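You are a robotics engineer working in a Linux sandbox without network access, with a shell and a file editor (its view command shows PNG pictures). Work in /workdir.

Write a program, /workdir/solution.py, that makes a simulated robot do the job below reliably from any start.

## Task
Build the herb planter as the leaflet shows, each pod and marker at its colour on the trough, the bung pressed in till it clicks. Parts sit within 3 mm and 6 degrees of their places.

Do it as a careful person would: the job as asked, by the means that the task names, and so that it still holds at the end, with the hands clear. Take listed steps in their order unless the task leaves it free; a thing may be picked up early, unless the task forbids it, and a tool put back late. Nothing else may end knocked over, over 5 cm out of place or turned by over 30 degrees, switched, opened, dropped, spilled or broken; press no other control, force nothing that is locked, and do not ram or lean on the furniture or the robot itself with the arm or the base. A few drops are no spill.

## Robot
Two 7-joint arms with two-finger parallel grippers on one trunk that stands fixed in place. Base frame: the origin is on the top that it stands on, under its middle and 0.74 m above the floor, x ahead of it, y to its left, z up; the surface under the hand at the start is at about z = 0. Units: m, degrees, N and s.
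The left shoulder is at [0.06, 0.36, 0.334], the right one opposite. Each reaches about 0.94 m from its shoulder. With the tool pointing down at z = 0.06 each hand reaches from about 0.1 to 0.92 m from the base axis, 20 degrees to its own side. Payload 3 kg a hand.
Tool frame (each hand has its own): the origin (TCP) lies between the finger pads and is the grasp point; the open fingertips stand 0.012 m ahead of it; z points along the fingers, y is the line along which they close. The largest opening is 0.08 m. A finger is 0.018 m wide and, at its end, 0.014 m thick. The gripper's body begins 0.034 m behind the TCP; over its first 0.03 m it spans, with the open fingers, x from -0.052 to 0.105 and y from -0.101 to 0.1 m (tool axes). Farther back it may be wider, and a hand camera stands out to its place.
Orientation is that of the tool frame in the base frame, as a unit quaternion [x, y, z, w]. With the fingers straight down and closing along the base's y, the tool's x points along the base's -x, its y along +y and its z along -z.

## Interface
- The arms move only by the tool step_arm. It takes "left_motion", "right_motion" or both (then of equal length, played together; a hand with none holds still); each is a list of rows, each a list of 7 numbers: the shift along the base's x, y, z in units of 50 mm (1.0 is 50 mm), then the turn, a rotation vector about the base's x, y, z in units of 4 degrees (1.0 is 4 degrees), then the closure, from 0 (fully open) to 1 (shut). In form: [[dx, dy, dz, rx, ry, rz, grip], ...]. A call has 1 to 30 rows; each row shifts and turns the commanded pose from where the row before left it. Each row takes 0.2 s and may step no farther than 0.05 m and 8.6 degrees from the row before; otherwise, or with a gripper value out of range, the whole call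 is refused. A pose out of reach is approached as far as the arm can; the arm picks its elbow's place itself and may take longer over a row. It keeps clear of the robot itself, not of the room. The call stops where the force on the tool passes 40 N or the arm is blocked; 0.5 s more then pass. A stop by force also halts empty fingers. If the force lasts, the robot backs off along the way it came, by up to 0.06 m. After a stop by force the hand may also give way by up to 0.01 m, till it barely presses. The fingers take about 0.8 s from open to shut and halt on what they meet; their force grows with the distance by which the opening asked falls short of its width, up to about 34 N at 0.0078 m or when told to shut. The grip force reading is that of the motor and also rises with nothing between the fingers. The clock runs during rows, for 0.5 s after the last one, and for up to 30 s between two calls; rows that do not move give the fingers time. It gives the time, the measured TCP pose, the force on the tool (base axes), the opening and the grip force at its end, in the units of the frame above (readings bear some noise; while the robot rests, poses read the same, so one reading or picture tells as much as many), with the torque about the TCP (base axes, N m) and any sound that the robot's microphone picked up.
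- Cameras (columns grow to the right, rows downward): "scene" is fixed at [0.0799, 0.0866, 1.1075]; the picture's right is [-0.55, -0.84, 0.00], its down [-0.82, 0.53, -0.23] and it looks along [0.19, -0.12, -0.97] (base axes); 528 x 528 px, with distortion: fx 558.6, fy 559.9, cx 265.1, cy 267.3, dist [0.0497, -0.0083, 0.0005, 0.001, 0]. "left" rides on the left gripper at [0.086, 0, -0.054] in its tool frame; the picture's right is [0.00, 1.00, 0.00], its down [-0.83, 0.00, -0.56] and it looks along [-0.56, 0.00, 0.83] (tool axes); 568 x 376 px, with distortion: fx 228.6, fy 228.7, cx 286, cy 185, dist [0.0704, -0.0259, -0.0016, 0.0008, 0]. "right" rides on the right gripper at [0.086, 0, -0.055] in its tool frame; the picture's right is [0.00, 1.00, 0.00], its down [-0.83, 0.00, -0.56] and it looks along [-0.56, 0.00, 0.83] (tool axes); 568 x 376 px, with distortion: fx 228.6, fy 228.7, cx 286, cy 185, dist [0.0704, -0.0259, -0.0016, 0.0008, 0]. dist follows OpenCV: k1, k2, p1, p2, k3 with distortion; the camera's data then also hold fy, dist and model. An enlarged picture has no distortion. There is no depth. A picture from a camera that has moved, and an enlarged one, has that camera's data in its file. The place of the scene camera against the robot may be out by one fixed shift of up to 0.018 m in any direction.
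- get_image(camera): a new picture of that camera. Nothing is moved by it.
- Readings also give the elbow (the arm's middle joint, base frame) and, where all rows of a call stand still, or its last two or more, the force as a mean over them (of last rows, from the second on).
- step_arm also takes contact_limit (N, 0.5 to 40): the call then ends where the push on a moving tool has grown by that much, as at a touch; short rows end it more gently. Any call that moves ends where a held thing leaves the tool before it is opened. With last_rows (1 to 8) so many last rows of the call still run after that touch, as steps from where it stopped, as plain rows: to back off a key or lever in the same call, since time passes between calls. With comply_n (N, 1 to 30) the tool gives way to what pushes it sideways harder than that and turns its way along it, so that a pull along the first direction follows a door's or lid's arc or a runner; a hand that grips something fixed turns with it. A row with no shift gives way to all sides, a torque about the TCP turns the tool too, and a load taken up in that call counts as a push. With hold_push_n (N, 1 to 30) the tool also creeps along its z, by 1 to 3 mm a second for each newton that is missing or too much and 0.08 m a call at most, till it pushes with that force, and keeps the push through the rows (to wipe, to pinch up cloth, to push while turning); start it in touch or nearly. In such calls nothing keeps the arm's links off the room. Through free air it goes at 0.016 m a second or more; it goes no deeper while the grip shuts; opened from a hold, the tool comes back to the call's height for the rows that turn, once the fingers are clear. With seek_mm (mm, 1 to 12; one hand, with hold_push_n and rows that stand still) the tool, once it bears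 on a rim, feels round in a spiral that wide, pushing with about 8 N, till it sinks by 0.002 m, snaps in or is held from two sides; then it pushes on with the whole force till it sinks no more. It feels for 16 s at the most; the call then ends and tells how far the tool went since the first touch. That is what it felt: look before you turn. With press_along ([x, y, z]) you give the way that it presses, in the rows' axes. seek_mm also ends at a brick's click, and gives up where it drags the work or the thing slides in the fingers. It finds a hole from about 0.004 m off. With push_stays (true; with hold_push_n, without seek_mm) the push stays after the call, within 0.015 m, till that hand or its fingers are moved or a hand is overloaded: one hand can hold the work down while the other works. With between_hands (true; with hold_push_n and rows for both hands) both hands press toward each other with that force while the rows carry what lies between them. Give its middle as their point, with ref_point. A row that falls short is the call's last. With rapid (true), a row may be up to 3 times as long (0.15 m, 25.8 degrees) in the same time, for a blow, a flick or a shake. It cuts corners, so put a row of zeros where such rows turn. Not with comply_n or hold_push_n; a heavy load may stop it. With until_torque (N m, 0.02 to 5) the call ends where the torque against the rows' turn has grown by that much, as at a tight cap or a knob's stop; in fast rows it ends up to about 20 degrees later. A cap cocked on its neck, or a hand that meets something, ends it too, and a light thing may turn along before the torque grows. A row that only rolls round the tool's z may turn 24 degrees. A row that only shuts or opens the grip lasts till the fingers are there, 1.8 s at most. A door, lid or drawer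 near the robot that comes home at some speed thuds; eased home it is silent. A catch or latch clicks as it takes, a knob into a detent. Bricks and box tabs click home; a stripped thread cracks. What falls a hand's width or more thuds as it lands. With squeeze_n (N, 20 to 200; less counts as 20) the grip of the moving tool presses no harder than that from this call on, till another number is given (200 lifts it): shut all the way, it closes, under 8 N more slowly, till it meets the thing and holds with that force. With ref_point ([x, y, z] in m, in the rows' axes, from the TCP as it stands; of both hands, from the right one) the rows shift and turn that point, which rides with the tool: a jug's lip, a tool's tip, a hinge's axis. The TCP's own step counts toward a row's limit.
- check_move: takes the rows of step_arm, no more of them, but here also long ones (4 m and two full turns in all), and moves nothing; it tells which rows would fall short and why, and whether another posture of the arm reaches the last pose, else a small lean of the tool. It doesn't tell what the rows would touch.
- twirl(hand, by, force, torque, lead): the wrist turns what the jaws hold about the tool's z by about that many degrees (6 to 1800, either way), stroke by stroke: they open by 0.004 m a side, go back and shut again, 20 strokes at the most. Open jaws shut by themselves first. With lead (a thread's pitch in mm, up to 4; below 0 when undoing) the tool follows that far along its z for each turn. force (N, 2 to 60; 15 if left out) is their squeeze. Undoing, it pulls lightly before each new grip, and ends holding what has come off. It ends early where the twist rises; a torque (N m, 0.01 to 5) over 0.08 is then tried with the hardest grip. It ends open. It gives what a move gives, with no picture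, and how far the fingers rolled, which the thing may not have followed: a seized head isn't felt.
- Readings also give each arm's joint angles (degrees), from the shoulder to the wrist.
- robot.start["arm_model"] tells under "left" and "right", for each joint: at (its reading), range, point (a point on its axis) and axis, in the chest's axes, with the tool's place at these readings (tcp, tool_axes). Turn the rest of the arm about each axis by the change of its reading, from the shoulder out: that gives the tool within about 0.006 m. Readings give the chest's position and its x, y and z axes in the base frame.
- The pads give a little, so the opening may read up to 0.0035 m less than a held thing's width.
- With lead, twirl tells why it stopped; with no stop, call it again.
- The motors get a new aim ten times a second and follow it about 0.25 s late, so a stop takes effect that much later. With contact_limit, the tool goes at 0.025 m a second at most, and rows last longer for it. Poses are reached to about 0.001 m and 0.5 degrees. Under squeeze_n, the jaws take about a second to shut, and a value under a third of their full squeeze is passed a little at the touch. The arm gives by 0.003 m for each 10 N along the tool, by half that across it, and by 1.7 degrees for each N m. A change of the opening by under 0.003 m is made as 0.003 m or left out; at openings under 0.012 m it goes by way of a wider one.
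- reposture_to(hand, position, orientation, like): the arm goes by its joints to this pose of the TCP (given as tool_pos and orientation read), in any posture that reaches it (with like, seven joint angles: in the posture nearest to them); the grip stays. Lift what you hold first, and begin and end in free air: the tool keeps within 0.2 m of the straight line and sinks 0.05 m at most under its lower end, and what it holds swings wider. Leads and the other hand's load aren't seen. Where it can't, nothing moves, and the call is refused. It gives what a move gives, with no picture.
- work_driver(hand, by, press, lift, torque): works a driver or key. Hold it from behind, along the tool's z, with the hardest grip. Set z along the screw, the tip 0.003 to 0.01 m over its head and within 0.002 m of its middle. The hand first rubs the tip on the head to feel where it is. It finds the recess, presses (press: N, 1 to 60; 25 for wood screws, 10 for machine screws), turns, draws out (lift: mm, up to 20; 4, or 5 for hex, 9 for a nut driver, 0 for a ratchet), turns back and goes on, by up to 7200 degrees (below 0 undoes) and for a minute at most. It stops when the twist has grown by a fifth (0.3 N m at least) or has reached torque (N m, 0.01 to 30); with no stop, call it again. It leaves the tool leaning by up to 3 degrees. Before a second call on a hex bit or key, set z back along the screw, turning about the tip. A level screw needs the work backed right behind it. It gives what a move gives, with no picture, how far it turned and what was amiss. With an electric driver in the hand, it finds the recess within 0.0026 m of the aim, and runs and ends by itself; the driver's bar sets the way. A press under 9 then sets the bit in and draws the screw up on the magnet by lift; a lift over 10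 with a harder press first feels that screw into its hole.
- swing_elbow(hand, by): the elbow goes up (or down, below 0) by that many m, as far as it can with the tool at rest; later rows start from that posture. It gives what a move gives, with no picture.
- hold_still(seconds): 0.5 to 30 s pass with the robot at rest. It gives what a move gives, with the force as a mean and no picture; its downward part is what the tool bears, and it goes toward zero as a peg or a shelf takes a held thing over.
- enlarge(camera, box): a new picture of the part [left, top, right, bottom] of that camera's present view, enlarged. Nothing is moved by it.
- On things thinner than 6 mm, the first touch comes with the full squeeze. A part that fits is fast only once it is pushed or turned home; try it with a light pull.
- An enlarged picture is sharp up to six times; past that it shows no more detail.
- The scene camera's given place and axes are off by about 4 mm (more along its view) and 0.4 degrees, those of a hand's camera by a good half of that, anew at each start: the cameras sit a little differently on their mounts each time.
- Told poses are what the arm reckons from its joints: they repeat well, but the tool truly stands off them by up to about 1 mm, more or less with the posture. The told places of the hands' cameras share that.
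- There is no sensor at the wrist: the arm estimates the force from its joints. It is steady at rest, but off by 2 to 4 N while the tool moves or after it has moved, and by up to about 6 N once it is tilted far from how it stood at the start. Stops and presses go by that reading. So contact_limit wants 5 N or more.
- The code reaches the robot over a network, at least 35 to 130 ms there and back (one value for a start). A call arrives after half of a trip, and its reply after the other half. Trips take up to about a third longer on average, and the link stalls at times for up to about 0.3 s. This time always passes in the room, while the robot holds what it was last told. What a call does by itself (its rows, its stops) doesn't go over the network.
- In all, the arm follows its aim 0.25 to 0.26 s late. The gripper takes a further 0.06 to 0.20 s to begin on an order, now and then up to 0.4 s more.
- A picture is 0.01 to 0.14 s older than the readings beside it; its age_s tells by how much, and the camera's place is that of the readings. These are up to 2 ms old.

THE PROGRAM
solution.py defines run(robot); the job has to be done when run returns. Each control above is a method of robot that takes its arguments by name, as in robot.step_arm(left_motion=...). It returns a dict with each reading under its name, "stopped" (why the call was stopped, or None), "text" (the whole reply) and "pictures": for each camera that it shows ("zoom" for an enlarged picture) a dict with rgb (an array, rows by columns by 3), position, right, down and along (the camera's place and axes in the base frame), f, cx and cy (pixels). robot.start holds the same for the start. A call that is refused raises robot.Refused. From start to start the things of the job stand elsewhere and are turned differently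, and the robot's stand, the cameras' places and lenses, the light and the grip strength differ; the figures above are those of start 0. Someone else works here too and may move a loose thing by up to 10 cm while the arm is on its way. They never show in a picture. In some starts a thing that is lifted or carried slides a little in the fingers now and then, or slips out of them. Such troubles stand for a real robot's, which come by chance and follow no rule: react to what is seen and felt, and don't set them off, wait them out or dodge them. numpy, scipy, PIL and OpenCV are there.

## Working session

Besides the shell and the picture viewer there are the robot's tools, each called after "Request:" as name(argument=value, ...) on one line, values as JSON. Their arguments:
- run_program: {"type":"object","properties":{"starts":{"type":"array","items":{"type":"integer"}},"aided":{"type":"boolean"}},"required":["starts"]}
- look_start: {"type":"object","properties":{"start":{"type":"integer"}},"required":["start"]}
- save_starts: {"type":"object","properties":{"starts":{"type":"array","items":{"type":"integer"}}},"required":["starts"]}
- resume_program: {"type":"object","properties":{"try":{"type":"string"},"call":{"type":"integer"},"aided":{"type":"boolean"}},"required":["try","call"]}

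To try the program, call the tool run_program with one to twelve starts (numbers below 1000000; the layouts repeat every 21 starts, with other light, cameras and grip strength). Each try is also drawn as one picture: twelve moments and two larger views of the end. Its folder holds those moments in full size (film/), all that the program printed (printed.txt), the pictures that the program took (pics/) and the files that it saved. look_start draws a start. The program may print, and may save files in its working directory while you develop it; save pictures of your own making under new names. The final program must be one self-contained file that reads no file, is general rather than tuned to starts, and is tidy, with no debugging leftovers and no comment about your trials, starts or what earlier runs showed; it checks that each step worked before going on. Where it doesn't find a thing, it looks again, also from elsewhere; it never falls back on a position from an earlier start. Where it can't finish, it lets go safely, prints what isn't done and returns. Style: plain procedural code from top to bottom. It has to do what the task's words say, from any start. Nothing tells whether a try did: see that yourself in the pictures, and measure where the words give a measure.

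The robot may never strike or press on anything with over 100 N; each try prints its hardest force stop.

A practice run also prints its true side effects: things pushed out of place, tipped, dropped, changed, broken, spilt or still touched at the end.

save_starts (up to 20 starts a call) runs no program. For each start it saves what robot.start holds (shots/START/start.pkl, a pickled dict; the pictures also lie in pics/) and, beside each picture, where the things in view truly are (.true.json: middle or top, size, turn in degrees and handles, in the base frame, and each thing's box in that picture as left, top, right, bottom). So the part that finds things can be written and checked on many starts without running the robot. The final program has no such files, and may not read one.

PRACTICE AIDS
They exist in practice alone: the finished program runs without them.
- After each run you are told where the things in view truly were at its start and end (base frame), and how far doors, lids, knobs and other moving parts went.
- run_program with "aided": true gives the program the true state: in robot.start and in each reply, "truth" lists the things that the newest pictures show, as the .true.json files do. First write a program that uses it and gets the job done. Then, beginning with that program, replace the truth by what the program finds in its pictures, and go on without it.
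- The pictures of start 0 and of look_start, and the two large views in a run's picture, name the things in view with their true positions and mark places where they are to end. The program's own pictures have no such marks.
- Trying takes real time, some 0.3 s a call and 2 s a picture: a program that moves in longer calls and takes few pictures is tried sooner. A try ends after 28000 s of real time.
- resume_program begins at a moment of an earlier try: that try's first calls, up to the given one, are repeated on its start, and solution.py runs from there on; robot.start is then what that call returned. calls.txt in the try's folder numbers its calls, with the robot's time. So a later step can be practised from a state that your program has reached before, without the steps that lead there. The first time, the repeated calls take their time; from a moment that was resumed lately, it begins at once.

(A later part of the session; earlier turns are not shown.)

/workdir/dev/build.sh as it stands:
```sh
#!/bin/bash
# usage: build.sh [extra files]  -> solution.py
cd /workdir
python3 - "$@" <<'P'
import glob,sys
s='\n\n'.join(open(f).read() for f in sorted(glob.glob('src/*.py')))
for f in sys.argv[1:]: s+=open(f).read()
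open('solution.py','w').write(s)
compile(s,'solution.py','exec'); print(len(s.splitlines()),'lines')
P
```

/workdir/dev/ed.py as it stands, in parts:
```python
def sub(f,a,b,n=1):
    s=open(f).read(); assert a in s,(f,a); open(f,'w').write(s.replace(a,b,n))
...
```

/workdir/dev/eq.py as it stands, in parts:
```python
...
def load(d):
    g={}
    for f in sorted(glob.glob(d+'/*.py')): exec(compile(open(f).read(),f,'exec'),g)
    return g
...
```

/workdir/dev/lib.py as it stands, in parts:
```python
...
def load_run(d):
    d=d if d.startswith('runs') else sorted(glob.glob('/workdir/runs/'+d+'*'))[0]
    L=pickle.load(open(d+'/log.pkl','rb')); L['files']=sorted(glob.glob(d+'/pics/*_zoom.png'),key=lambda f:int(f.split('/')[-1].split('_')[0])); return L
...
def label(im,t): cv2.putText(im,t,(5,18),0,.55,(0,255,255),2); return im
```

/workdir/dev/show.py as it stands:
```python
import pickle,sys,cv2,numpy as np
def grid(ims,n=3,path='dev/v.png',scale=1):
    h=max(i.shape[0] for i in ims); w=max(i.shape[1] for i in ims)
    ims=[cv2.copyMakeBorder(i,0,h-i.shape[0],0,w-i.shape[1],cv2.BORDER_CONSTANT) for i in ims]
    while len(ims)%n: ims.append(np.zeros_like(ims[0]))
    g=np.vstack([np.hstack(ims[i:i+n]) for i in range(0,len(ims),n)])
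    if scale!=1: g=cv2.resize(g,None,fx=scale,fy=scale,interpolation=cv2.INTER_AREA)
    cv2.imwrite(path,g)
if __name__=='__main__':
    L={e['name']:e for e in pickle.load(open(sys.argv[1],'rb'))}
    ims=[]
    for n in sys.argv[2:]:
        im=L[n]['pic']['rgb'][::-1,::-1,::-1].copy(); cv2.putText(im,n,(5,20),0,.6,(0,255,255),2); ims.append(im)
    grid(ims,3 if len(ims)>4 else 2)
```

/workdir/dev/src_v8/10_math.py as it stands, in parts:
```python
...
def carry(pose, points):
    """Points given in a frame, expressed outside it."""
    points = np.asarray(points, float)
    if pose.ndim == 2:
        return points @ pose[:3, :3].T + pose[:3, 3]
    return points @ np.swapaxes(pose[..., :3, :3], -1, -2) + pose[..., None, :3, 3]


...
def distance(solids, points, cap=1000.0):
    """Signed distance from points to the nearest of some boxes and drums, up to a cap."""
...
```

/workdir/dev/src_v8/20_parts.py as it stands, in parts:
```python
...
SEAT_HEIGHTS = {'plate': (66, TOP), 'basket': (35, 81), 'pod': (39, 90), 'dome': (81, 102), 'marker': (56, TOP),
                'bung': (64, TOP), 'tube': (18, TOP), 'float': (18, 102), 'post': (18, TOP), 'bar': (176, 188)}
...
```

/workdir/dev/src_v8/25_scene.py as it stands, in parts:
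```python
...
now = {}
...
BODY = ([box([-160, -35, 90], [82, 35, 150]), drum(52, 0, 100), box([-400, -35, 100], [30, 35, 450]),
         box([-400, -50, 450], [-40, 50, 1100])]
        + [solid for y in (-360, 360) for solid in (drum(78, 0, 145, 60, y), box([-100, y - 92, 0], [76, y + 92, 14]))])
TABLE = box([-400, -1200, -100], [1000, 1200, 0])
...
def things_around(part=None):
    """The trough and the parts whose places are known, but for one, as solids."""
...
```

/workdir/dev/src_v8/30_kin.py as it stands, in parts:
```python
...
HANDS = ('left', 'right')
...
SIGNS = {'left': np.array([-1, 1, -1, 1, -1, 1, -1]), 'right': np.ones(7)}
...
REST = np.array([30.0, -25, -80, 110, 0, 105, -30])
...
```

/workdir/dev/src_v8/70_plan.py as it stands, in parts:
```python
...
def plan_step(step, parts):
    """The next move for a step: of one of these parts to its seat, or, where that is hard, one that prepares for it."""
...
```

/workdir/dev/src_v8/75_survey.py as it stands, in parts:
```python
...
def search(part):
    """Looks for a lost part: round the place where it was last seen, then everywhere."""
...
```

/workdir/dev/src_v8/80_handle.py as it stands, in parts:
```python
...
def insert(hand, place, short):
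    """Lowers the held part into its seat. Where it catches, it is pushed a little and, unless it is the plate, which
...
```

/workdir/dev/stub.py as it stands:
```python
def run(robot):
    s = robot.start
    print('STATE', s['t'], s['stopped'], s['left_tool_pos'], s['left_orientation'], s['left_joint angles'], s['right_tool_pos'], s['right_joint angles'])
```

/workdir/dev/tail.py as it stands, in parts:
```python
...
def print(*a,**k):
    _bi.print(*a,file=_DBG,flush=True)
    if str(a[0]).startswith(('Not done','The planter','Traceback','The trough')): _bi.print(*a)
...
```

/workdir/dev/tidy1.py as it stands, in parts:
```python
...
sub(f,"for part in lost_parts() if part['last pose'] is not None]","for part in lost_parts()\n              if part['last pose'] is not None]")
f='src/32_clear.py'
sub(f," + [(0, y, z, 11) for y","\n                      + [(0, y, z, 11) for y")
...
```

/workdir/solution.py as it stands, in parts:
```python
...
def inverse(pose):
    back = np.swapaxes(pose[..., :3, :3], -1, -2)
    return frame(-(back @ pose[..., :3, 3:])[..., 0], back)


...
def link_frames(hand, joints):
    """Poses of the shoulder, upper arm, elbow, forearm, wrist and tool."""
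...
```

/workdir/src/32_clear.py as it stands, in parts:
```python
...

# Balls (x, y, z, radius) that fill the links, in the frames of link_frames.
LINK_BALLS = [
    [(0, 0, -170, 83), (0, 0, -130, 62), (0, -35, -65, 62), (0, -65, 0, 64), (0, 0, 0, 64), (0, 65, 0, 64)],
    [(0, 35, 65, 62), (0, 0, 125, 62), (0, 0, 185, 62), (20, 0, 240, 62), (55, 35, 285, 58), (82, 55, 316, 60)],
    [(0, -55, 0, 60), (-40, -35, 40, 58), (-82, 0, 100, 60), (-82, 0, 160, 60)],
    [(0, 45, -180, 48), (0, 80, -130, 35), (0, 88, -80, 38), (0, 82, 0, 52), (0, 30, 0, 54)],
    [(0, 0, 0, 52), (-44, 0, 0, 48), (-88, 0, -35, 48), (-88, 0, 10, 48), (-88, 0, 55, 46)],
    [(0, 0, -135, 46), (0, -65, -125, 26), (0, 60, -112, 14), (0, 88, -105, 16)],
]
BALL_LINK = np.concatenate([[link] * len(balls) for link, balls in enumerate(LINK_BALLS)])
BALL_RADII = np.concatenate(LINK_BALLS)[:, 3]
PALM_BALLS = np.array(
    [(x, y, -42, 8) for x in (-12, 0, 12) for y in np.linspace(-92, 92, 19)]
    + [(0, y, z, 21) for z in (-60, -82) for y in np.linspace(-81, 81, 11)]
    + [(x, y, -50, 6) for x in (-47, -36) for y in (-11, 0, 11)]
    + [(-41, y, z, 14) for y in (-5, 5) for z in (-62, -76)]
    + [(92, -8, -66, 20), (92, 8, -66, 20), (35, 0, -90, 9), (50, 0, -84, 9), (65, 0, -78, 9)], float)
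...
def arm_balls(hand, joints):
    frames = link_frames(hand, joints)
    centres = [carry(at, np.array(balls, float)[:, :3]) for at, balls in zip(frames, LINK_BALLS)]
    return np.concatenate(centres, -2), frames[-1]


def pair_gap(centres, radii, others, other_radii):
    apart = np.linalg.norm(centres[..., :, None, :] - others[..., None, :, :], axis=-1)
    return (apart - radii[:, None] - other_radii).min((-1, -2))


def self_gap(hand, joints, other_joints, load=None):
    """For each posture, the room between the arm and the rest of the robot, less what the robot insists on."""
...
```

View /workdir/dev/v.png

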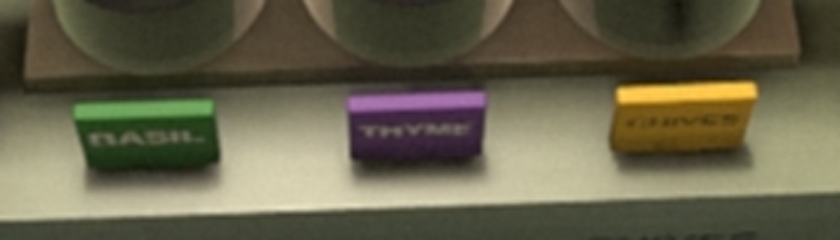

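```bash
cd /workdir && grep -c "" /dev/null; grep -E "leant|blocked" runs/*/debug.txt runs/*/printed.txt 2>/dev/null | cut -c1-210; export OMP_NUM_THREADS=1; python3 - <<'EOF'
exec(open('/workdir/dev/lib.py').read())
import re
L=load_run('runs/057_start151')
S=[pickle.loads(s[1]) for s in L['saves']]
k=[i for i,s in enumerate(L['saves']) if s[0]['kind']=='bung'][0]
now.clear(); now.update(S[k])
def get(t,n):
    m=re.search(n+r': (\[.*?\])',t); return np.array(eval(m.group(1)))
for n,t,_ in L['events']:
    m=re.search(r'\bt: ([\d.]+)',t)
    if m and 795<float(m.group(1))<826 and 'left_joint' in t:
        q=get(t,'left_joint angles'); r=get(t,'right_joint angles')
        C,T=arm_balls('left',q[None])
        out=[]
        for name,sol in (('things',things_around()),('fix',now['fixtures']),('body',BODY),('table',[TABLE])):
            g=distance(sol,C[0],200)-BALL_RADII; g[BALL_LINK==0]=999; out.append('%s %.0f(b%d)'%(name,g.min(),g.argmin()))
        print(m.group(1),get(t,'left_tool_pos'),q,out,'self %.0f'%self_gap('left',q[None],r)[0],get(t,'left_contact_force'),'BLOCK' if 'blocked' in t else '')
        if 'blocked' in t: print('   right',r,get(t,'right_tool_pos'),' ball17-22',C[0][15:].round().tolist()); print('  ',[l for l in t.splitlines() if 'leant' in l or 'stopped' in l])
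EOF
```

```text
0
runs/057_start151/debug.txt:[ 804 123]      stopped: stopped in row 17 (left hand): the arm was blocked {'the left forearm leant on something, up to 20 N': ''}
795.3 [ 0.12 -0.25  0.13] [ 37.   33.8  44.4 128.8   1.1   5.6 -52.1] ['things 93(b19)', 'fix 138(b6)', 'body 73(b21)', 'table 138(b6)'] self 15 [-1.8  2.6  0. ] 
796.5 [ 0.12 -0.25  0.17] [ 31.9  28.8  50.2 129.6   2.9  10.2 -51.5] ['things 127(b19)', 'fix 138(b6)', 'body 73(b21)', 'table 138(b6)'] self 21 [-0.1  2.2  2.3] 
799.7 [ 0.34 -0.35  0.14] [  44.4   46.5   24.4   93.5  -70.2   16.  -119.4] ['things 98(b21)', 'fix 138(b6)', 'body 109(b29)', 'table 138(b6)'] self 70 [1.3 1.3 0.4] 
800.5 [ 0.34 -0.35  0.14] [  44.4   46.5   24.4   93.5  -70.2   16.1 -119.4] ['things 98(b21)', 'fix 138(b6)', 'body 109(b29)', 'table 138(b6)'] self 70 [1.3 1.2 0.5] 
804.8 [ 0.34 -0.35  0.08] [  49.3   53.    17.6   88.3  -78.9   11.3 -109.5] ['things 50(b21)', 'fix 121(b27)', 'body 84(b29)', 'table 138(b6)'] self 65 [-1.5  1.7  3.2] BLOCK
   right [ 29.7 -24.1 -80.  110.    0.6 105.  -30.8] [ 0.31 -0.7   0.4 ]  ball17-22 [[304.0, -36.0, 394.0], [342.0, -86.0, 387.0], [373.0, -135.0, 369.0], [387.0, -172.0, 337.0], [395.0, -221.0, 274.0], [361.0, -196.0, 245.0], [341.0, -181.0, 228.0], [311.0, -212.0, 237.0], [270.0, -225.0, 273.0], [284.0, -248.0, 238.0], [297.0, -272.0, 202.0], [302.0, -281.0, 188.0], [362.0, -253.0, 180.0], [257.0, -323.0, 170.0], [235.0, -341.0, 164.0]]
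   ['the left forearm leant on something, up to 20 N', 'stopped in row 17 (left hand): the arm was blocked; the commanded pose is now the measured one']
806.8 [ 0.34 -0.35  0.13] [  46.    47.5   21.9   92.4  -73.2   14.  -115.9] ['things 89(b21)', 'fix 138(b6)', 'body 104(b29)', 'table 138(b6)'] self 70 [-0.3  1.1  1.9] 
808.4 [ 0.3  -0.41  0.14] [  65.6   49.4    6.    84.3  -45.8   13.7 -129.8] ['things 113(b21)', 'fix 138(b6)', 'body 43(b12)', 'table 138(b6)'] self 37 [-0.4  4.2  2. ] 
809.1 [ 0.3  -0.41  0.14] [  65.6   49.4    6.    84.3  -45.8   13.7 -129.8] ['things 113(b21)', 'fix 138(b6)', 'body 43(b12)', 'table 138(b6)'] self 37 [-0.4  4.2  2. ] 
815.2 [ 0.3  -0.41  0.05] [  68.8   61.1    0.6   77.3  -49.3    7.9 -124.1] ['things 40(b21)', 'fix 98(b26)', 'body 33(b12)', 'table 108(b26)'] self 31 [1.3 2.7 2.1] 
817.1 [ 0.3  -0.41  0.04] [  69.9   61.2   -0.9   77.2  -49.7    7.4 -122.4] ['things 40(b21)', 'fix 97(b26)', 'body 29(b12)', 'table 106(b26)'] self 31 [-2.3  2.4  2.5] 
819.0 [ 0.3  -0.41  0.04] [  68.2   61.4    1.5   77.   -48.9    8.4 -125. ] ['things 39(b21)', 'fix 97(b26)', 'body 35(b12)', 'table 106(b26)'] self 32 [-1.5  2.6  1.1] 
820.9 [ 0.3  -0.41  0.05] [  69.6   61.1   -0.4   77.3  -49.6    7.6 -122.8] ['things 41(b21)', 'fix 97(b26)', 'body 30(b12)', 'table 107(b26)'] self 30 [-0.6  1.7  2.1] 
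823.1 [ 0.3  -0.41  0.04] [  69.6   61.3   -0.5   77.2  -49.7    7.5 -122.6] ['things 39(b21)', 'fix 96(b26)', 'body 30(b12)', 'table 105(b26)'] self 31 [-0.5  2.4  3.7] 
825.0 [ 0.3  -0.41  0.04] [  69.6   61.3   -0.5   77.2  -49.7    7.5 -122.6] ['things 39(b21)', 'fix 96(b26)', 'body 30(b12)', 'table 105(b26)'] self 31 [-0.4  2.   3. ] 
```

```bash
cd /workdir && export OMP_NUM_THREADS=1; cat > dev/fold.py <<'EOF'
exec(open('/workdir/dev/lib.py').read())
import re,os
rows=[]
if os.path.exists('/tmp/allq.pkl'): rows=pickle.load(open('/tmp/allq.pkl','rb'))
else:
  for f in sorted(glob.glob('runs/0[2-5]*/log.pkl')):
    try: L=pickle.load(open(f,'rb'))
    except Exception: continue
    last={}
    for e in L['events']:
        t=e[1]; tm=re.search(r'\bt: ([\d.]+)',t)
        for h in HANDS:
            m=re.search(h+r'_joint angles: (\[.*?\])',t)
            if m and last.get(h)!=m.group(1):
                last[h]=m.group(1); rows.append((f[5:-8],h,float(tm.group(1)),np.array(eval(m.group(1))),'leant' in t and h=='left'))
  pickle.dump(rows,open('/tmp/allq.pkl','wb'))
print(len(rows))
G=[]
for h in HANDS:
    R=[r for r in rows if r[1]==h]; Q=np.array([r[3] for r in R]); C,T=arm_balls(h,Q)
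    fore=BALL_LINK==3
    cam=pair_gap(carry(T,PALM_BALLS[-5:,:3]),PALM_BALLS[-5:,3],C[:,fore],BALL_RADII[fore])
    palm=pair_gap(carry(T,PALM_BALLS[57:79,:3]),PALM_BALLS[57:79,3],C[:,fore],BALL_RADII[fore])
    side=pair_gap(C[:,BALL_LINK==5],BALL_RADII[BALL_LINK==5],C[:,fore],BALL_RADII[fore])
    G+=[(c,p,s,r) for c,p,s,r in zip(cam,palm,side,R)]
for k,name in enumerate(('cam','palm','side')):
    G.sort(key=lambda g:g[k]); i=[g[3][4] for g in G].index(True)
    print(name,'blocked one ranks',i,'gaps',np.array(G[i][:3]).round(1),' least',np.array([g[k] for g in G[:6]]).round(1))
near=[g for g in G if g[3][3][5]<16]
print('q6<16:',len(near))
for g in sorted(near,key=lambda g:abs(g[3][3][4]+79)+abs(g[3][3][6]+110)/4)[:12]: print(g[3][0],g[3][1],g[3][2],g[3][3],np.array(g[:3]).round(),g[3][4])
EOF
python3 dev/fold.py
```

```text
41911
cam blocked one ranks 34148 gaps [90.8 50.7  6.7]  least [38.9 67.1 67.1 67.1 67.1 67.1]
palm blocked one ranks 230 gaps [90.8 50.7  6.7]  least [50.7 50.7 50.7 50.7 50.7 50.7]
side blocked one ranks 22 gaps [90.8 50.7  6.7]  least [6.7 6.7 6.7 6.7 6.7 6.7]
q6<16: 2645
057_start151 left 804.8 [  49.3   53.    17.6   88.3  -78.9   11.3 -109.5] [91. 51.  7.] True
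057_start151 left 806.8 [  46.    47.5   21.9   92.4  -73.2   14.  -115.9] [93. 51.  7.] False
031_start18 right 692.3 [   5.2  -29.5    4.4  137.8  -88.     8.6 -113.6] [104.  65.  18.] False
029_start12 right 929.1 [  4.5 -31.6  23.8 139.9 -85.4 -10.  -92.4] [98. 55. 18.] False
035_start54 right 838.9 [  2.8 -30.8  25.8 139.3 -86.5  -9.4 -92.5] [98. 55. 18.] False
032_start33 right 904.2 [  1.9 -31.2  26.3 139.1 -86.4 -10.7 -91.8] [98. 54. 18.] False
035_start54 right 837.4 [  12.9  -13.6   30.5  134.9  -66.8    1.7 -116.8] [105.  67.  18.] False
034_start30 right 789.6 [  26.9   -9.7  -15.2  152.4  -66.2   14.5 -101. ] [101.  58.  18.] False
057_start141 right 916.2 [  4.8 -11.2   2.8 126.2 -81.4   9.3 -57.5] [85. 52. 18.] False
032_start33 right 902.8 [  13.3  -14.1   30.2  135.1  -65.1    1.1 -117.4] [105.  67.  18.] False
029_start12 right 927.6 [  15.4  -14.6   27.9  135.6  -64.7    1.  -116.7] [105.  67.  18.] False
033_start35 right 711.5 [ 10.6  -6.   39.9 146.7 -81.3   9.7 -49. ] [82. 55. 18.] False
```

```bash
cd /workdir && export OMP_NUM_THREADS=1; cat > dev/fold2.py <<'EOF'
exec(open('/workdir/dev/lib.py').read())
rows=pickle.load(open('/tmp/allq.pkl','rb'))
M=np.array([r[3]*SIGNS[r[1]] for r in rows]); b=[r[4] for r in rows].index(True); print(M[b])
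d=np.abs(M[:,5]-M[b,5])*2+np.abs(M[:,6]-M[b,6])
seen=set()
for i in np.argsort(d)[:60]:
    if rows[i][0] in seen: continue
    seen.add(rows[i][0]); print(rows[i][0],rows[i][1],rows[i][2],M[i,5:])
print('least q6 by q7 (model signs)')
for lo in range(-210,210,15):
    s=(M[:,6]>=lo)&(M[:,6]<lo+15)
    if s.any(): print(lo,s.sum(),np.sort(M[s,5])[:3],end=' | ')
EOF
python3 dev/fold2.py; ls runs/057_start151/film
```

```text
[-49.3  53.  -17.6  88.3  78.9  11.3 109.5]
057_start151 left 804.8 [ 11.3 109.5]
042_start120 left 351.8 [ 11.3 110.3]
057_start146 left 349.2 [ 12.4 112.2]
033_start36 left 358.7 [ 12.8 111.6]
042_start115 left 363.8 [ 12.8 100.9]
032_start21 right 395.9 [  9.8 100.1]
034_start48 left 258.3 [ 12.7 119.3]
035_start71 right 226.3 [ 13.1 100.3]
057_start145 left 331.7 [13.1 99.9]
031_start19 left 310.1 [ 17.5 110.5]
034_start50 right 691.1 [  7.9 101.9]
030_start15 left 430.8 [10.9 95.7]
030_start13 left 345.7 [ 17.6 111.5]
034_start34 left 148.0 [ 18.5 110.3]
034_start47 left 337.2 [ 16.7 104.6]
034_start44 left 126.4 [ 16.2 115.5]
029_start11 right 614.5 [  7.4 100.9]
031_start15 right 167.4 [ 9.  96.4]
042_start113 right 631.7 [ 7.6 99.2]
029_start6 left 528.1 [  7.7 120.6]
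023_start0 left 731.6 [ 12.1 126.6]
057_start136 left 359.1 [13.1 93.9]
029_start8 right 647.0 [11.1 90.6]
032_start29 right 667.6 [ 7.7 96.6]
least q6 by q7 (model signs)
-210 1 [79.6] | -195 1027 [-6.6 10.1 10.1] | -180 1068 [-14.1  -8.4  -8.4] | -165 593 [-29.9 -26.1 -26.1] | -150 375 [-30.7 -30.  -29.9] | -135 248 [-15.5 -15.4 -15.2] | -120 311 [-25.3 -25.3 -24.9] | -105 950 [-26.8 -26.8 -26.6] | -90 1246 [-33.2 -28.8 -28.8] | -75 3021 [-32.3 -26.4 -26.4] | -60 1781 [-30.8 -25.5 -25.5] | -45 7142 [-29.  -29.  -26.5] | -30 2106 [-27.3 -25.9 -25.4] | -15 2783 [-28.2 -25.3 -24.9] | 0 1900 [-27.4 -27.4 -27.2] | 15 2124 [-31.  -27.2 -27.2] | 30 7604 [-28.1 -27.4 -27.3] | 45 1811 [-28.3 -27.6 -27.6] | 60 1892 [-26.8 -26.4 -25.4] | 75 1301 [-32.6 -28.5 -28.5] | 90 906 [-26.7 -26.7 -26.6] | 105 619 [-32.9 -22.2 -22. ] | 120 469 [6.5 7.4 7.5] | 135 272 [-25.8 -25.5 -25.5] | 150 200 [-30.6 -30.4 -30.4] | 165 108 [-3.2 -3.2 -2.7] | 180 53 [14.2 14.3 20.5] | 00_0s.png
01_33s.png
02_99s.png
03_128s.png
04_189s.png
05_239s.png
06_352s.png
07_448s.png
08_615s.png
09_781s.png
10_1020s.png
11_1132s.png
```

```bash
cd /workdir && cp solution.py dev/debug_v9.py && cp dev/stub.py solution.py && grep -nE " (79[5-9]|80[0-9])\.[0-9] s" runs/057_start151/calls.txt
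```

```text
372:372 795.3 s step_arm
373:373 796.5 s reposture_to
374:374 799.7 s reposture_to
375:375 800.5 s step_arm
376:376 800.5 s enlarge
377:377 804.8 s step_arm
378:378 806.8 s step_arm
379:379 808.4 s reposture_to
380:380 809.1 s step_arm
381:381 809.2 s enlarge
```

Request:
resume_program(try="057_start151", call=377)

```text
start 151: the program ran to its end; ended at 797 s after 0 calls; force stops 0; side effects: hp bung is still touched; hp dome0 is still touched; picture: runs/058_start151/film.png
truly, at the start (base frame, m): herb planter trough middle [0.308, -0.08, 0.041], turned -90.0 degrees; pot plate middle [0.194, -0.08, 0.018], turned -90.0 degrees; pot basket middle [0.22, -0.325, 0.038], turned -173.0 degrees; seedling dome middle [0.161, -0.44, 0.037], turned 2.0 degrees; basil pod middle [0.29, 0.145, 0.042], turned -90.0 degrees; basil marker middle [0.255, 0.21, 0.034], turned -90.0 degrees; pot basket middle [0.307, -0.315, 0.038], turned -90.0 degrees; seedling dome middle [0.269, -0.481, 0.034], turned -12.0 degrees; thyme pod middle [0.441, 0.188, 0.042], turned 0.0 degrees; thyme marker middle [0.31, 0.21, 0.034], turned -90.0 degrees; pot basket middle [0.383, -0.302, 0.038], turned -65.0 degrees; seedling dome middle [0.446, -0.415, 0.037], turned 79.0 degrees; chives pod middle [0.197, 0.086, 0.042], turned 35.0 degrees; chives marker middle [0.2, 0.21, 0.034], turned -90.0 degrees; gauge tube middle [0.215, 0.275, 0.052], turned -90.0 degrees; level float middle [0.28, 0.275, 0.06], turned -90.0 degrees
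truly, at the end (base frame, m): herb planter trough middle [0.307, -0.08, 0.041], turned -90.0 degrees; pot plate middle [0.316, -0.08, 0.074], turned -90.0 degrees; pot basket middle [0.316, -0.08, 0.063], turned -34.0 degrees; seedling dome middle [0.317, -0.079, 0.108], turned 122.0 degrees; thyme pod middle [0.316, -0.079, 0.071], turned -38.0 degrees; thyme marker middle [0.268, -0.079, 0.079], turned -90.0 degrees; seedling dome middle [0.316, -0.013, 0.108], turned 130.0 degrees; chives marker middle [0.268, -0.145, 0.079], turned -91.0 degrees; lamp post middle [0.38, 0.21, 0.095], turned -90.0 degrees; lamp post middle [0.38, 0.275, 0.095], turned -90.0 degrees; grow light bar middle [0.425, -0.08, 0.057], turned -90.0 degrees; filler bung middle [0.349, -0.361, 0.063], turned 74.0 degrees; planter parts board middle [0.31, -0.08, 0.025], turned -90.0 degrees; herb planter leaflet middle [0.588, -0.119, 0.133], turned -94.0 degrees
STATE 797.4 stopped in row 18 (left hand): the arm was blocked (forearm on something outside); the commanded pose is now the measured one [0.3433, -0.3525, 0.0796] [0.821, -0.473, 0.276, 0.159] [48.7, 53.5, 18.5, 87.8, -80.5, 12.0, -108.8] [0.3119, -0.6965, 0.4033] [29.1, -24.1, -79.5, 110.3, 0.7, 104.8, -30.6]
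```

View /workdir/runs/058_start151/film.png

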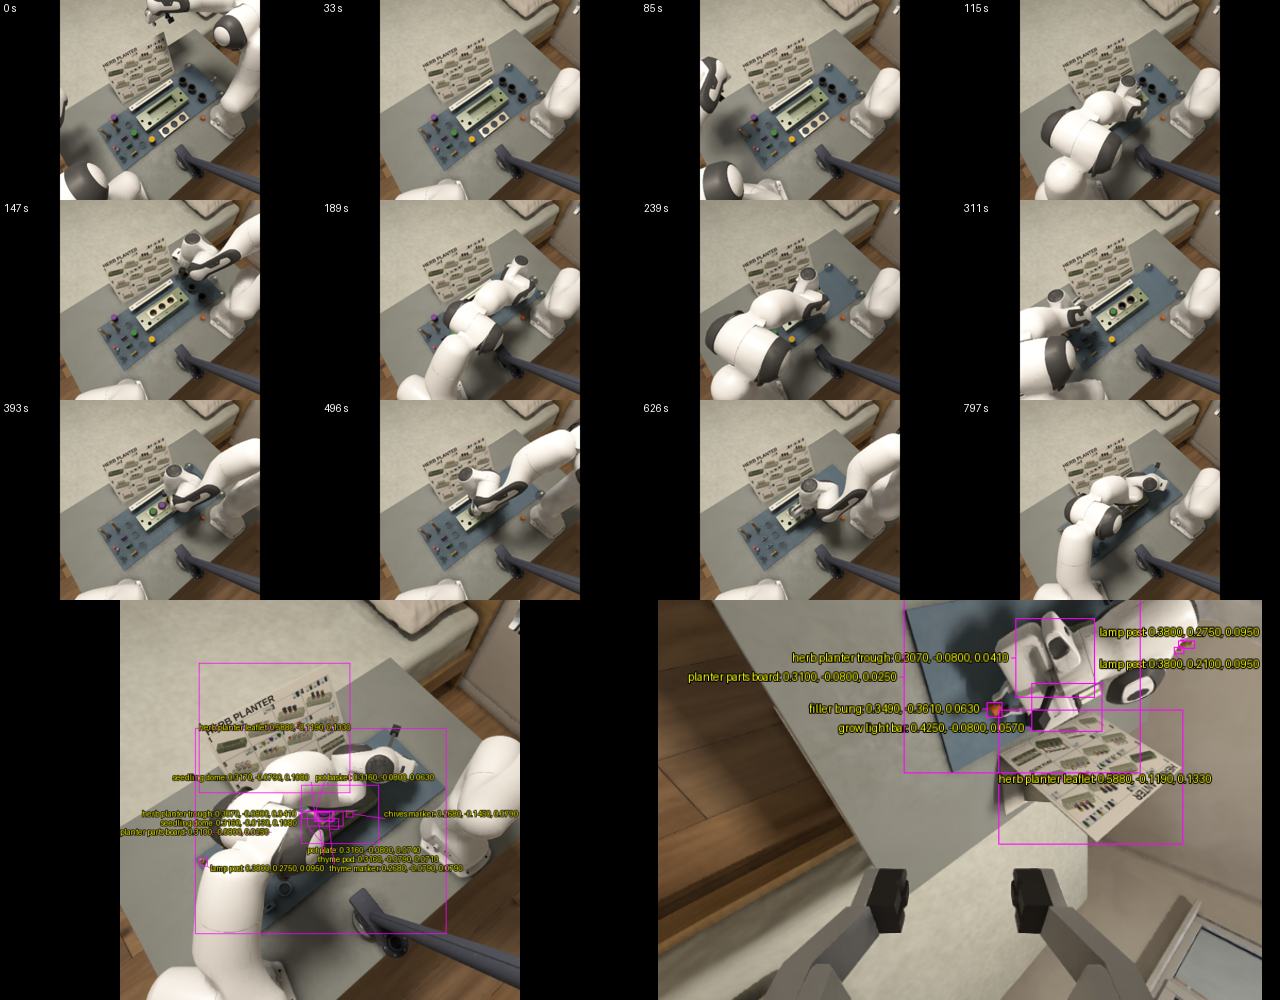

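```bash
cd /workdir && cp dev/final_v8.py solution.py && export OMP_NUM_THREADS=1; python3 - <<'EOF'
exec(open('/workdir/dev/lib.py').read())
q=np.array([[48.7,53.5,18.5,87.8,-80.5,12.0,-108.8]])
C,T=arm_balls('left',q); T=T[0]
knob=np.array([[316,-146,134.5],[316,-146,125],[316,-146,112]])
print('tool',T[:3,3],'axes\n',T[:3,:3])
F=link_frames('left',q)
for i,n in enumerate('shoulder upper elbow fore wrist tool'.split()): print(n,F[i][0,:3,3],'knob in frame',carry(inverse(F[i][0]),knob[0]))
g=np.linalg.norm(C[0]-knob[0],axis=1)-BALL_RADII; print(g.round()[16:])
print('palm',(np.linalg.norm(carry(T,PALM_BALLS[:,:3])-knob[0],axis=1)-PALM_BALLS[:,3]).min())
EOF
```

```text
tool [ 343.49 -352.25   78.82] axes
 [[ 0.4  -0.87  0.3 ]
 [-0.69 -0.5  -0.52]
 [ 0.6  -0.   -0.8 ]]
shoulder [ 60. 360. 334.] knob in frame [ 549.1  -141.64 -199.5 ]
upper [ 60. 360. 334.] knob in frame [506.76  20.21 322.73]
elbow [238.7  116.93 459.07] knob in frame [  9.56  20.21 424.21]
fore [ 341.22 -182.73  226.78] knob in frame [ 35.12 -87.46  40.21]
wrist [ 341.22 -182.73  226.78] knob in frame [ 26.   -87.46  46.63]
tool [ 343.49 -352.25   78.82] knob in frame [-119.53  -79.73 -160.47]
[211. 206. 178. 126.  75.  50.  73. 117. 100.  98. 100. 100. 176. 197.]
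palm 121.99340132555335
```

```bash
cd /workdir && export OMP_NUM_THREADS=1; ls runs/058_start151/film; cat > dev/mirror.py <<'EOF'
exec(open('/workdir/dev/lib.py').read())
import json,re
j=json.load(open('runs/057_start151/pics/000_scene.json'))
R=np.array([j['right'],j['down'],j['along']]); p=np.array(j['position'])*1000
L=load_run('runs/057_start151')
def q_at(t,h):
    best=min((e for e in L['events'] if h+'_joint' in e[1]),key=lambda e:abs(float(re.search(r'\bt: ([\d.]+)',e[1]).group(1))-t))
    return np.array(eval(re.search(h+r'_joint angles: (\[.*?\])',best[1]).group(1)))
ims=[]
for f,h,q in ((sorted(glob.glob('runs/058_start151/film/*'))[-1],'left',np.array([48.7,53.5,18.5,87.8,-80.5,12.0,-108.8])),('runs/057_start151/film/07_448s.png',None,448)):
    src=cv2.imread(f); src=cv2.resize(src[:,120:520],(528,528),interpolation=cv2.INTER_CUBIC)
    if h is None:
        h=max(HANDS,key=lambda h:np.abs(q_at(q,h)-REST).max()); q=q_at(q,h)
    for m in (1,-1):
        im=src.copy()
        for at,balls in zip(link_frames(h,q),LINK_BALLS):
            B=np.array(balls,float)*[1,m,1,1]; c=(carry(at,B[:,:3])-p)@R.T
            for cc,r in zip(c,B[:,3]): cv2.circle(im,(int(cc[0]/cc[2]*j['f']+j['cx']),int(cc[1]/cc[2]*j['f']+j['cy'])),int(r/cc[2]*j['f']),(255,0,255),1,cv2.LINE_AA)
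        ims.append(label(im,h+(' as modelled' if m>0 else ' mirrored')))
grid(ims,2)
EOF
python3 dev/mirror.py
```

```text
00_0s.png
01_33s.png
02_85s.png
03_115s.png
04_147s.png
05_189s.png
06_239s.png
07_311s.png
08_393s.png
09_496s.png
10_626s.png
11_797s.png
```

View /workdir/dev/v.png

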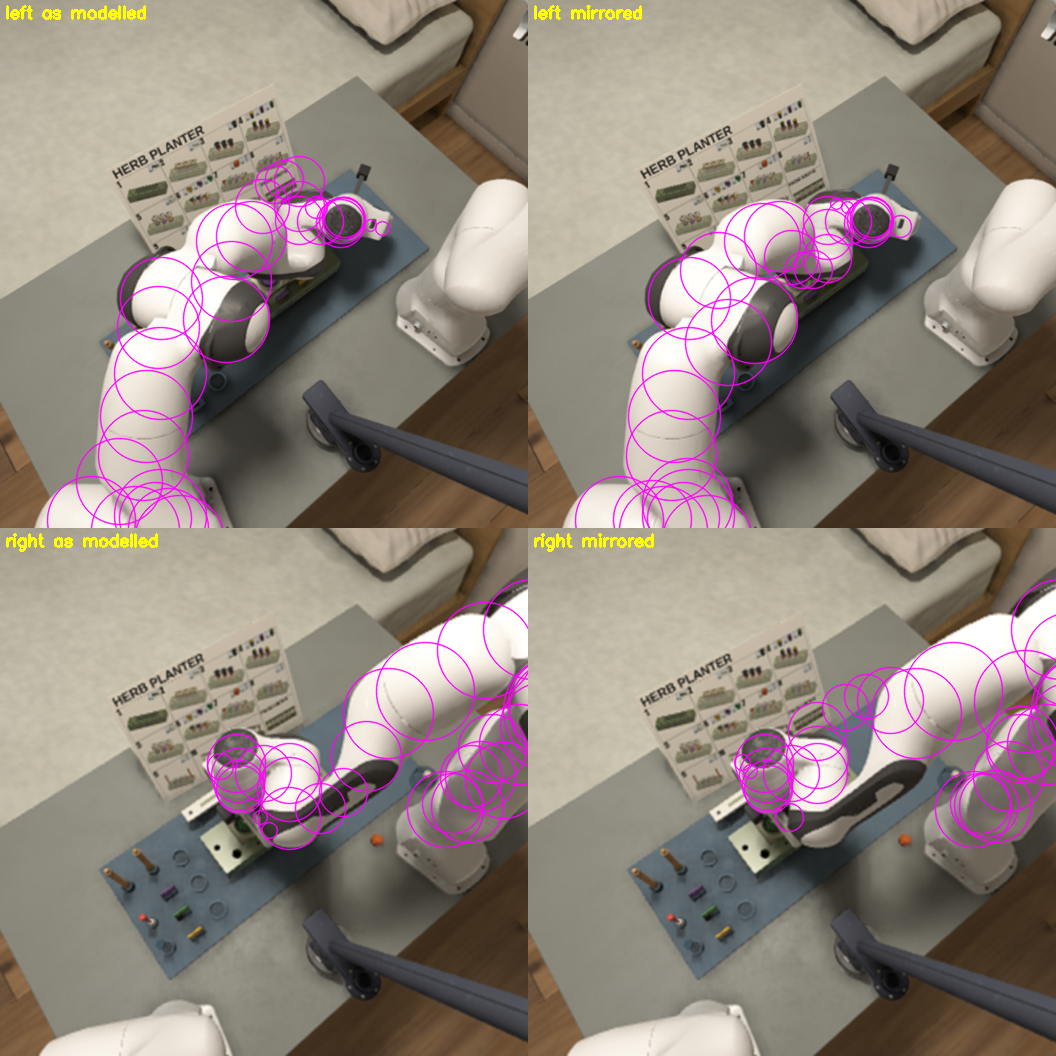

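```bash
cd /workdir && cat > solution.py <<'EOF'
def run(robot):
    robot.enlarge(camera='scene', box=[270, 140, 430, 300])
    r = robot.enlarge(camera='right', box=[290, 0, 490, 132])
    print(robot.start['left_joint angles'])
EOF
```

```text
(no output)
```

Request:
resume_program(try="057_start151", call=377)

```text
start 151: the program ran to its end; ended at 798 s after 2 calls; force stops 0; side effects: hp bung is still touched; hp dome0 is still touched; picture: runs/059_start151/film.png
truly, at the start (base frame, m): herb planter trough middle [0.308, -0.08, 0.041], turned -90.0 degrees; pot plate middle [0.194, -0.08, 0.018], turned -90.0 degrees; pot basket middle [0.22, -0.325, 0.038], turned -173.0 degrees; seedling dome middle [0.161, -0.44, 0.037], turned 2.0 degrees; basil pod middle [0.29, 0.145, 0.042], turned -90.0 degrees; basil marker middle [0.255, 0.21, 0.034], turned -90.0 degrees; pot basket middle [0.307, -0.315, 0.038], turned -90.0 degrees; seedling dome middle [0.269, -0.481, 0.034], turned -12.0 degrees; thyme pod middle [0.441, 0.188, 0.042], turned 0.0 degrees; thyme marker middle [0.31, 0.21, 0.034], turned -90.0 degrees; pot basket middle [0.383, -0.302, 0.038], turned -65.0 degrees; seedling dome middle [0.446, -0.415, 0.037], turned 79.0 degrees; chives pod middle [0.197, 0.086, 0.042], turned 35.0 degrees; chives marker middle [0.2, 0.21, 0.034], turned -90.0 degrees; gauge tube middle [0.215, 0.275, 0.052], turned -90.0 degrees; level float middle [0.28, 0.275, 0.06], turned -90.0 degrees
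truly, at the end (base frame, m): herb planter trough middle [0.307, -0.08, 0.041], turned -90.0 degrees; pot plate middle [0.316, -0.08, 0.074], turned -90.0 degrees; pot basket middle [0.316, -0.08, 0.063], turned -34.0 degrees; seedling dome middle [0.317, -0.079, 0.108], turned 122.0 degrees; thyme pod middle [0.316, -0.079, 0.071], turned -38.0 degrees; thyme marker middle [0.268, -0.079, 0.079], turned -90.0 degrees; seedling dome middle [0.316, -0.013, 0.108], turned 130.0 degrees; chives marker middle [0.268, -0.145, 0.079], turned -91.0 degrees; lamp post middle [0.38, 0.21, 0.095], turned -90.0 degrees; lamp post middle [0.38, 0.275, 0.095], turned -90.0 degrees; grow light bar middle [0.425, -0.08, 0.057], turned -90.0 degrees; filler bung middle [0.349, -0.361, 0.063], turned 74.0 degrees; planter parts board middle [0.31, -0.08, 0.025], turned -90.0 degrees; herb planter leaflet middle [0.588, -0.119, 0.133], turned -94.0 degrees
[48.7, 53.5, 18.5, 87.8, -80.5, 12.0, -108.8]
```

```bash
cd /workdir && cp dev/final_v8.py solution.py && export OMP_NUM_THREADS=1; cat > dev/mirror2.py <<'EOF'
exec(open('/workdir/dev/lib.py').read())
import json
ims=[]; q=np.array([48.7,53.5,18.5,87.8,-80.5,12.0,-108.8])
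for f in sorted(glob.glob('runs/059_start151/pics/*_zoom.png'))[-2:]:
    j=json.load(open(f[:-3]+'json')); R=np.array([j['right'],j['down'],j['along']]); p=np.array(j['position'])*1000
    for m in (1,-1):
        im=cv2.imread(f)
        for k,(at,balls) in enumerate(zip(link_frames('left',q),LINK_BALLS)):
            if k<3: continue
            B=np.array(balls,float)*[1,m if k==5 else -1,1,1]; c=(carry(at,B[:,:3])-p)@R.T
            for cc,r in zip(c,B[:,3]): cv2.circle(im,(int(cc[0]/cc[2]*j['f']+j['cx']),int(cc[1]/cc[2]*j['f']+j['cy'])),int(r/cc[2]*j['f']),(255,0,255) if k==5 else (0,200,0),1,cv2.LINE_AA)
        ims.append(label(im,'flange '+('as is' if m>0 else 'mirrored')))
grid(ims,2)
EOF
python3 dev/mirror2.py
```

```text
(no output)
```

View /workdir/dev/v.png

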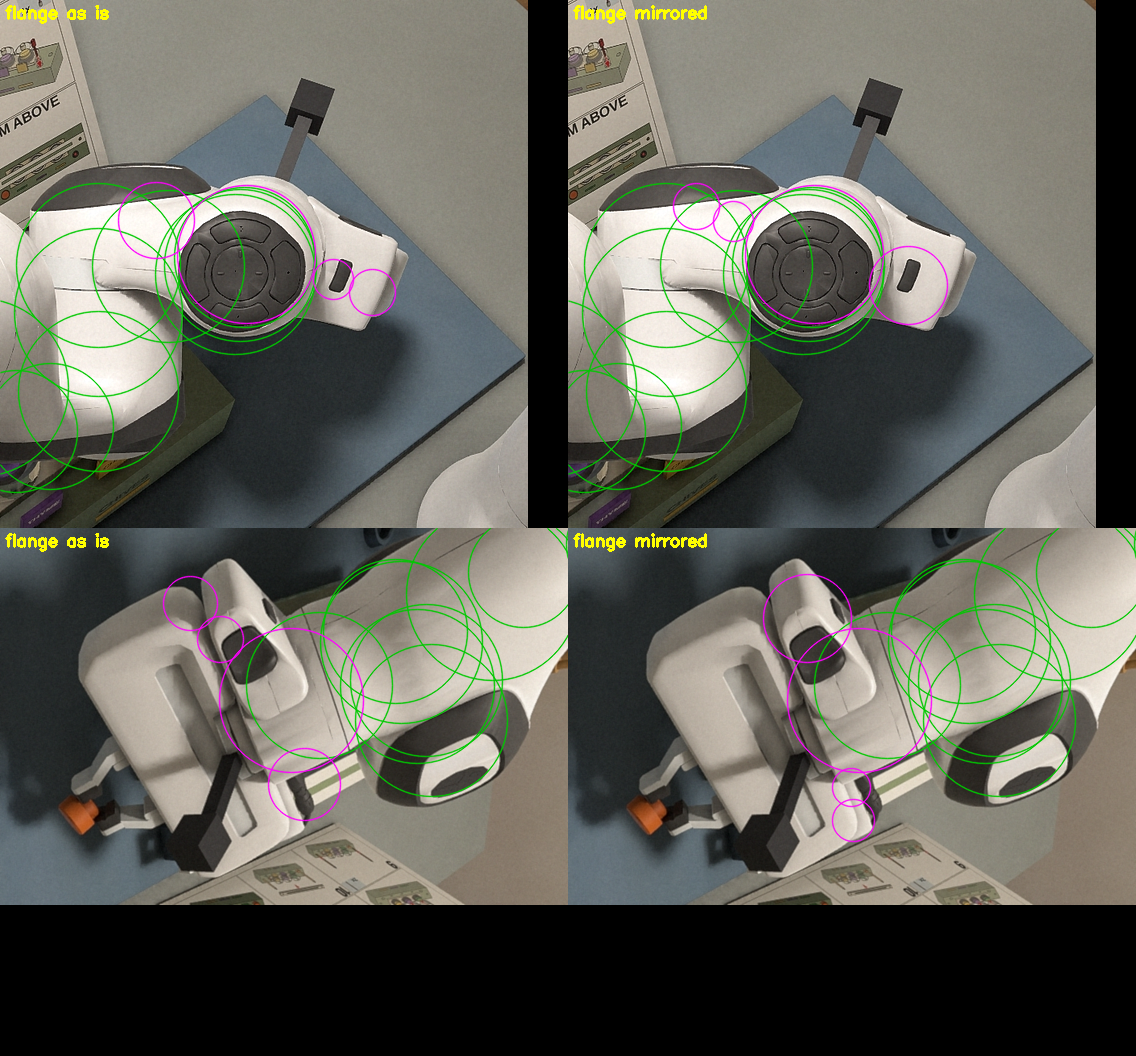

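```bash
cd /workdir && export OMP_NUM_THREADS=1 OPENBLAS_NUM_THREADS=1 && grep -n "LINK_BALLS\|arm_balls(" src/*.py | cut -c1-140 && python3 - <<'EOF'
import sys; sys.path.insert(0,'dev')
from ed import *
f='src/32_clear.py'
sub(f,"# Balls (x, y, z, radius) that fill the links, in the frames of link_frames.","# Balls (x, y, z, radius) that fill the right arm's links, in the frames of link_frames. The left arm mirrors it.")
sub(f,"[(0, 0, 0, 52), (-44, 0, 0, 48),","[(0, 0, 0, 52), (-10, -22, 0, 44), (-44, 0, 0, 48),")
sub(f,"(0, -65, -125, 26)","(0, -70, -125, 28)")
sub(f,"""    frames = link_frames(hand, joints)
    centres = [carry(at, np.array(balls, float)[:, :3]) for at, balls in zip(frames, LINK_BALLS)]""","""    frames, mirror = link_frames(hand, joints), [1, SIGNS[hand][0], 1]
    centres = [carry(at, np.array(balls, float)[:, :3] * mirror) for at, balls in zip(frames, LINK_BALLS)]""")
EOF
cat > dev/replan.py <<'EOF'
exec(open('/workdir/dev/lib.py').read())
import re,os
best={}
for d in sorted(glob.glob('runs/04[0-2]_*')+glob.glob('runs/03[3-9]_*')+glob.glob('runs/057_*')):
    if os.path.exists(d+'/log.pkl'): best[int(d.split('start')[1])%21]=d
for lay in range(int(sys.argv[1]),21,2):
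    d=best[lay]; L=pickle.load(open(d+'/log.pkl','rb')); out=[]; seen=set()
    old=[int(x) for x in re.findall(r'== .*? cost (\d+)',open(d+'/debug.txt').read())]; costs=[]
    for step,s,H in L['saves']:
        now.clear(); now.update(pickle.loads(s)); SEAT_HEIGHTS.update(H)
        parts=[p for p in now['parts'] if p['kind']==step['kind'] and p['seat'] is None and p['pose'] is not None]
        if not parts or any(p['seat'] and p['seat']['kind']==step['kind'] and p['seat']['place']==step['place'] for p in now['parts']): continue
        r=plan_step(step,parts)
        if r: costs.append(r['cost'])
        if r is None or r['cost']>36 or not r['goal']['step']: out.append('%s %s'%(step['kind'],'NONE' if r is None else '%s %.0f%s'%(r['hand'][0],r['cost'],'' if r['goal']['step'] else ' STAGE '+r['part']['kind'])))
    print(lay,d[5:],'mean %.1f (was %.1f, max %d)'%(np.mean(costs),np.mean(old),max(old)),out,flush=True)
EOF
(python3 dev/replan.py 0 > /tmp/p0.txt 2>&1 & python3 dev/replan.py 1 > /tmp/p1.txt 2>&1; wait); cat /tmp/p0.txt /tmp/p1.txt | sort -n
```

```text
src/32_clear.py:6:LINK_BALLS = [
src/32_clear.py:14:BALL_LINK = np.concatenate([[link] * len(balls) for link, balls in enumerate(LINK_BALLS)])
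src/32_clear.py:15:BALL_RADII = np.concatenate(LINK_BALLS)[:, 3]
src/32_clear.py:43:def arm_balls(hand, joints):
src/32_clear.py:45:    centres = [carry(at, np.array(balls, float)[:, :3]) for at, balls in zip(frames, LINK_BALLS)]
src/32_clear.py:56:    centres, tools = arm_balls(hand, joints)
src/32_clear.py:57:    others, other_tool = arm_balls(OTHER[hand], other_joints)
src/32_clear.py:73:    return (distance(solids, arm_balls(hand, joints)[0][:, moving], 110) - BALL_RADII[moving]).min(-1)
Still running in the background as job /tmp/bash_jobs.1000/625ee42ca673 (pid 15268).
```

```bash
cat /tmp/p0.txt /tmp/p1.txt | sort -n
```

```text
0 034_start42 mean 11.6 (was 11.2, max 27) []
1 034_start43 mean 10.9 (was 10.6, max 26) []
2 034_start44 mean 11.1 (was 11.2, max 25) []
3 035_start66 mean 13.8 (was 13.8, max 57) ['bung l 57 STAGE bung']
4 057_start151 mean 17.2 (was 19.5, max 72) ['yellow marker r 26 STAGE tube', 'yellow marker r 25 STAGE tube', 'bung l 74 STAGE bung']
5 041_start110 mean 10.7 (was 9.0, max 9) []
6 034_start48 mean 19.8 (was 16.9, max 49) ['yellow marker r 27 STAGE tube', 'bung l 67 STAGE bung']
7 042_start112 mean 10.9 (was 10.4, max 25) []
8 042_start113 mean 14.0 (was 13.8, max 41) ['dome r 41', 'bung l 38 STAGE bung']
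9 042_start114 mean 27.5 (was 29.8, max 122) ['basket r 70 STAGE basket', 'basket r 72 STAGE basket', 'basket r 67 STAGE basket', 'basket l 76 STAGE basket', 'basket l 76 STAGE basket', 'basket l 81 STAGE basket', 'yellow pod r 42 STAGE yellow pod']
10 057_start136 mean 11.9 (was 11.5, max 26) []
11 057_start137 mean 13.3 (was 12.8, max 40) ['basket l 46 STAGE basket']
12 057_start138 mean 21.3 (was 18.4, max 50) ['yellow pod r 49 STAGE yellow pod', 'bung l 97 STAGE bung']
13 057_start139 mean 11.4 (was 11.2, max 26) []
14 057_start140 mean 14.8 (was 14.6, max 46) ['yellow pod l 47 STAGE yellow pod']
15 057_start141 mean 14.4 (was 14.2, max 30) []
16 057_start142 mean 12.0 (was 11.8, max 26) []
17 057_start143 mean 13.4 (was 14.4, max 56) ['bung l 50']
18 057_start144 mean 14.8 (was 14.2, max 28) ['yellow marker r 26 STAGE tube']
19 057_start145 mean 11.6 (was 11.3, max 26) []
20 057_start146 mean 11.0 (was 10.9, max 26) []
```

```bash
cd /workdir && dev/build.sh && python3 dev/lint.py | tail -1 && cp solution.py dev/final_v9.py && rm -rf dev/src_v9 && cp -r src dev/src_v9 && dev/build.sh dev/tail.py
```

```text
2360 lines
over120 0 over130 0 (120, 2014)
2451 lines
```

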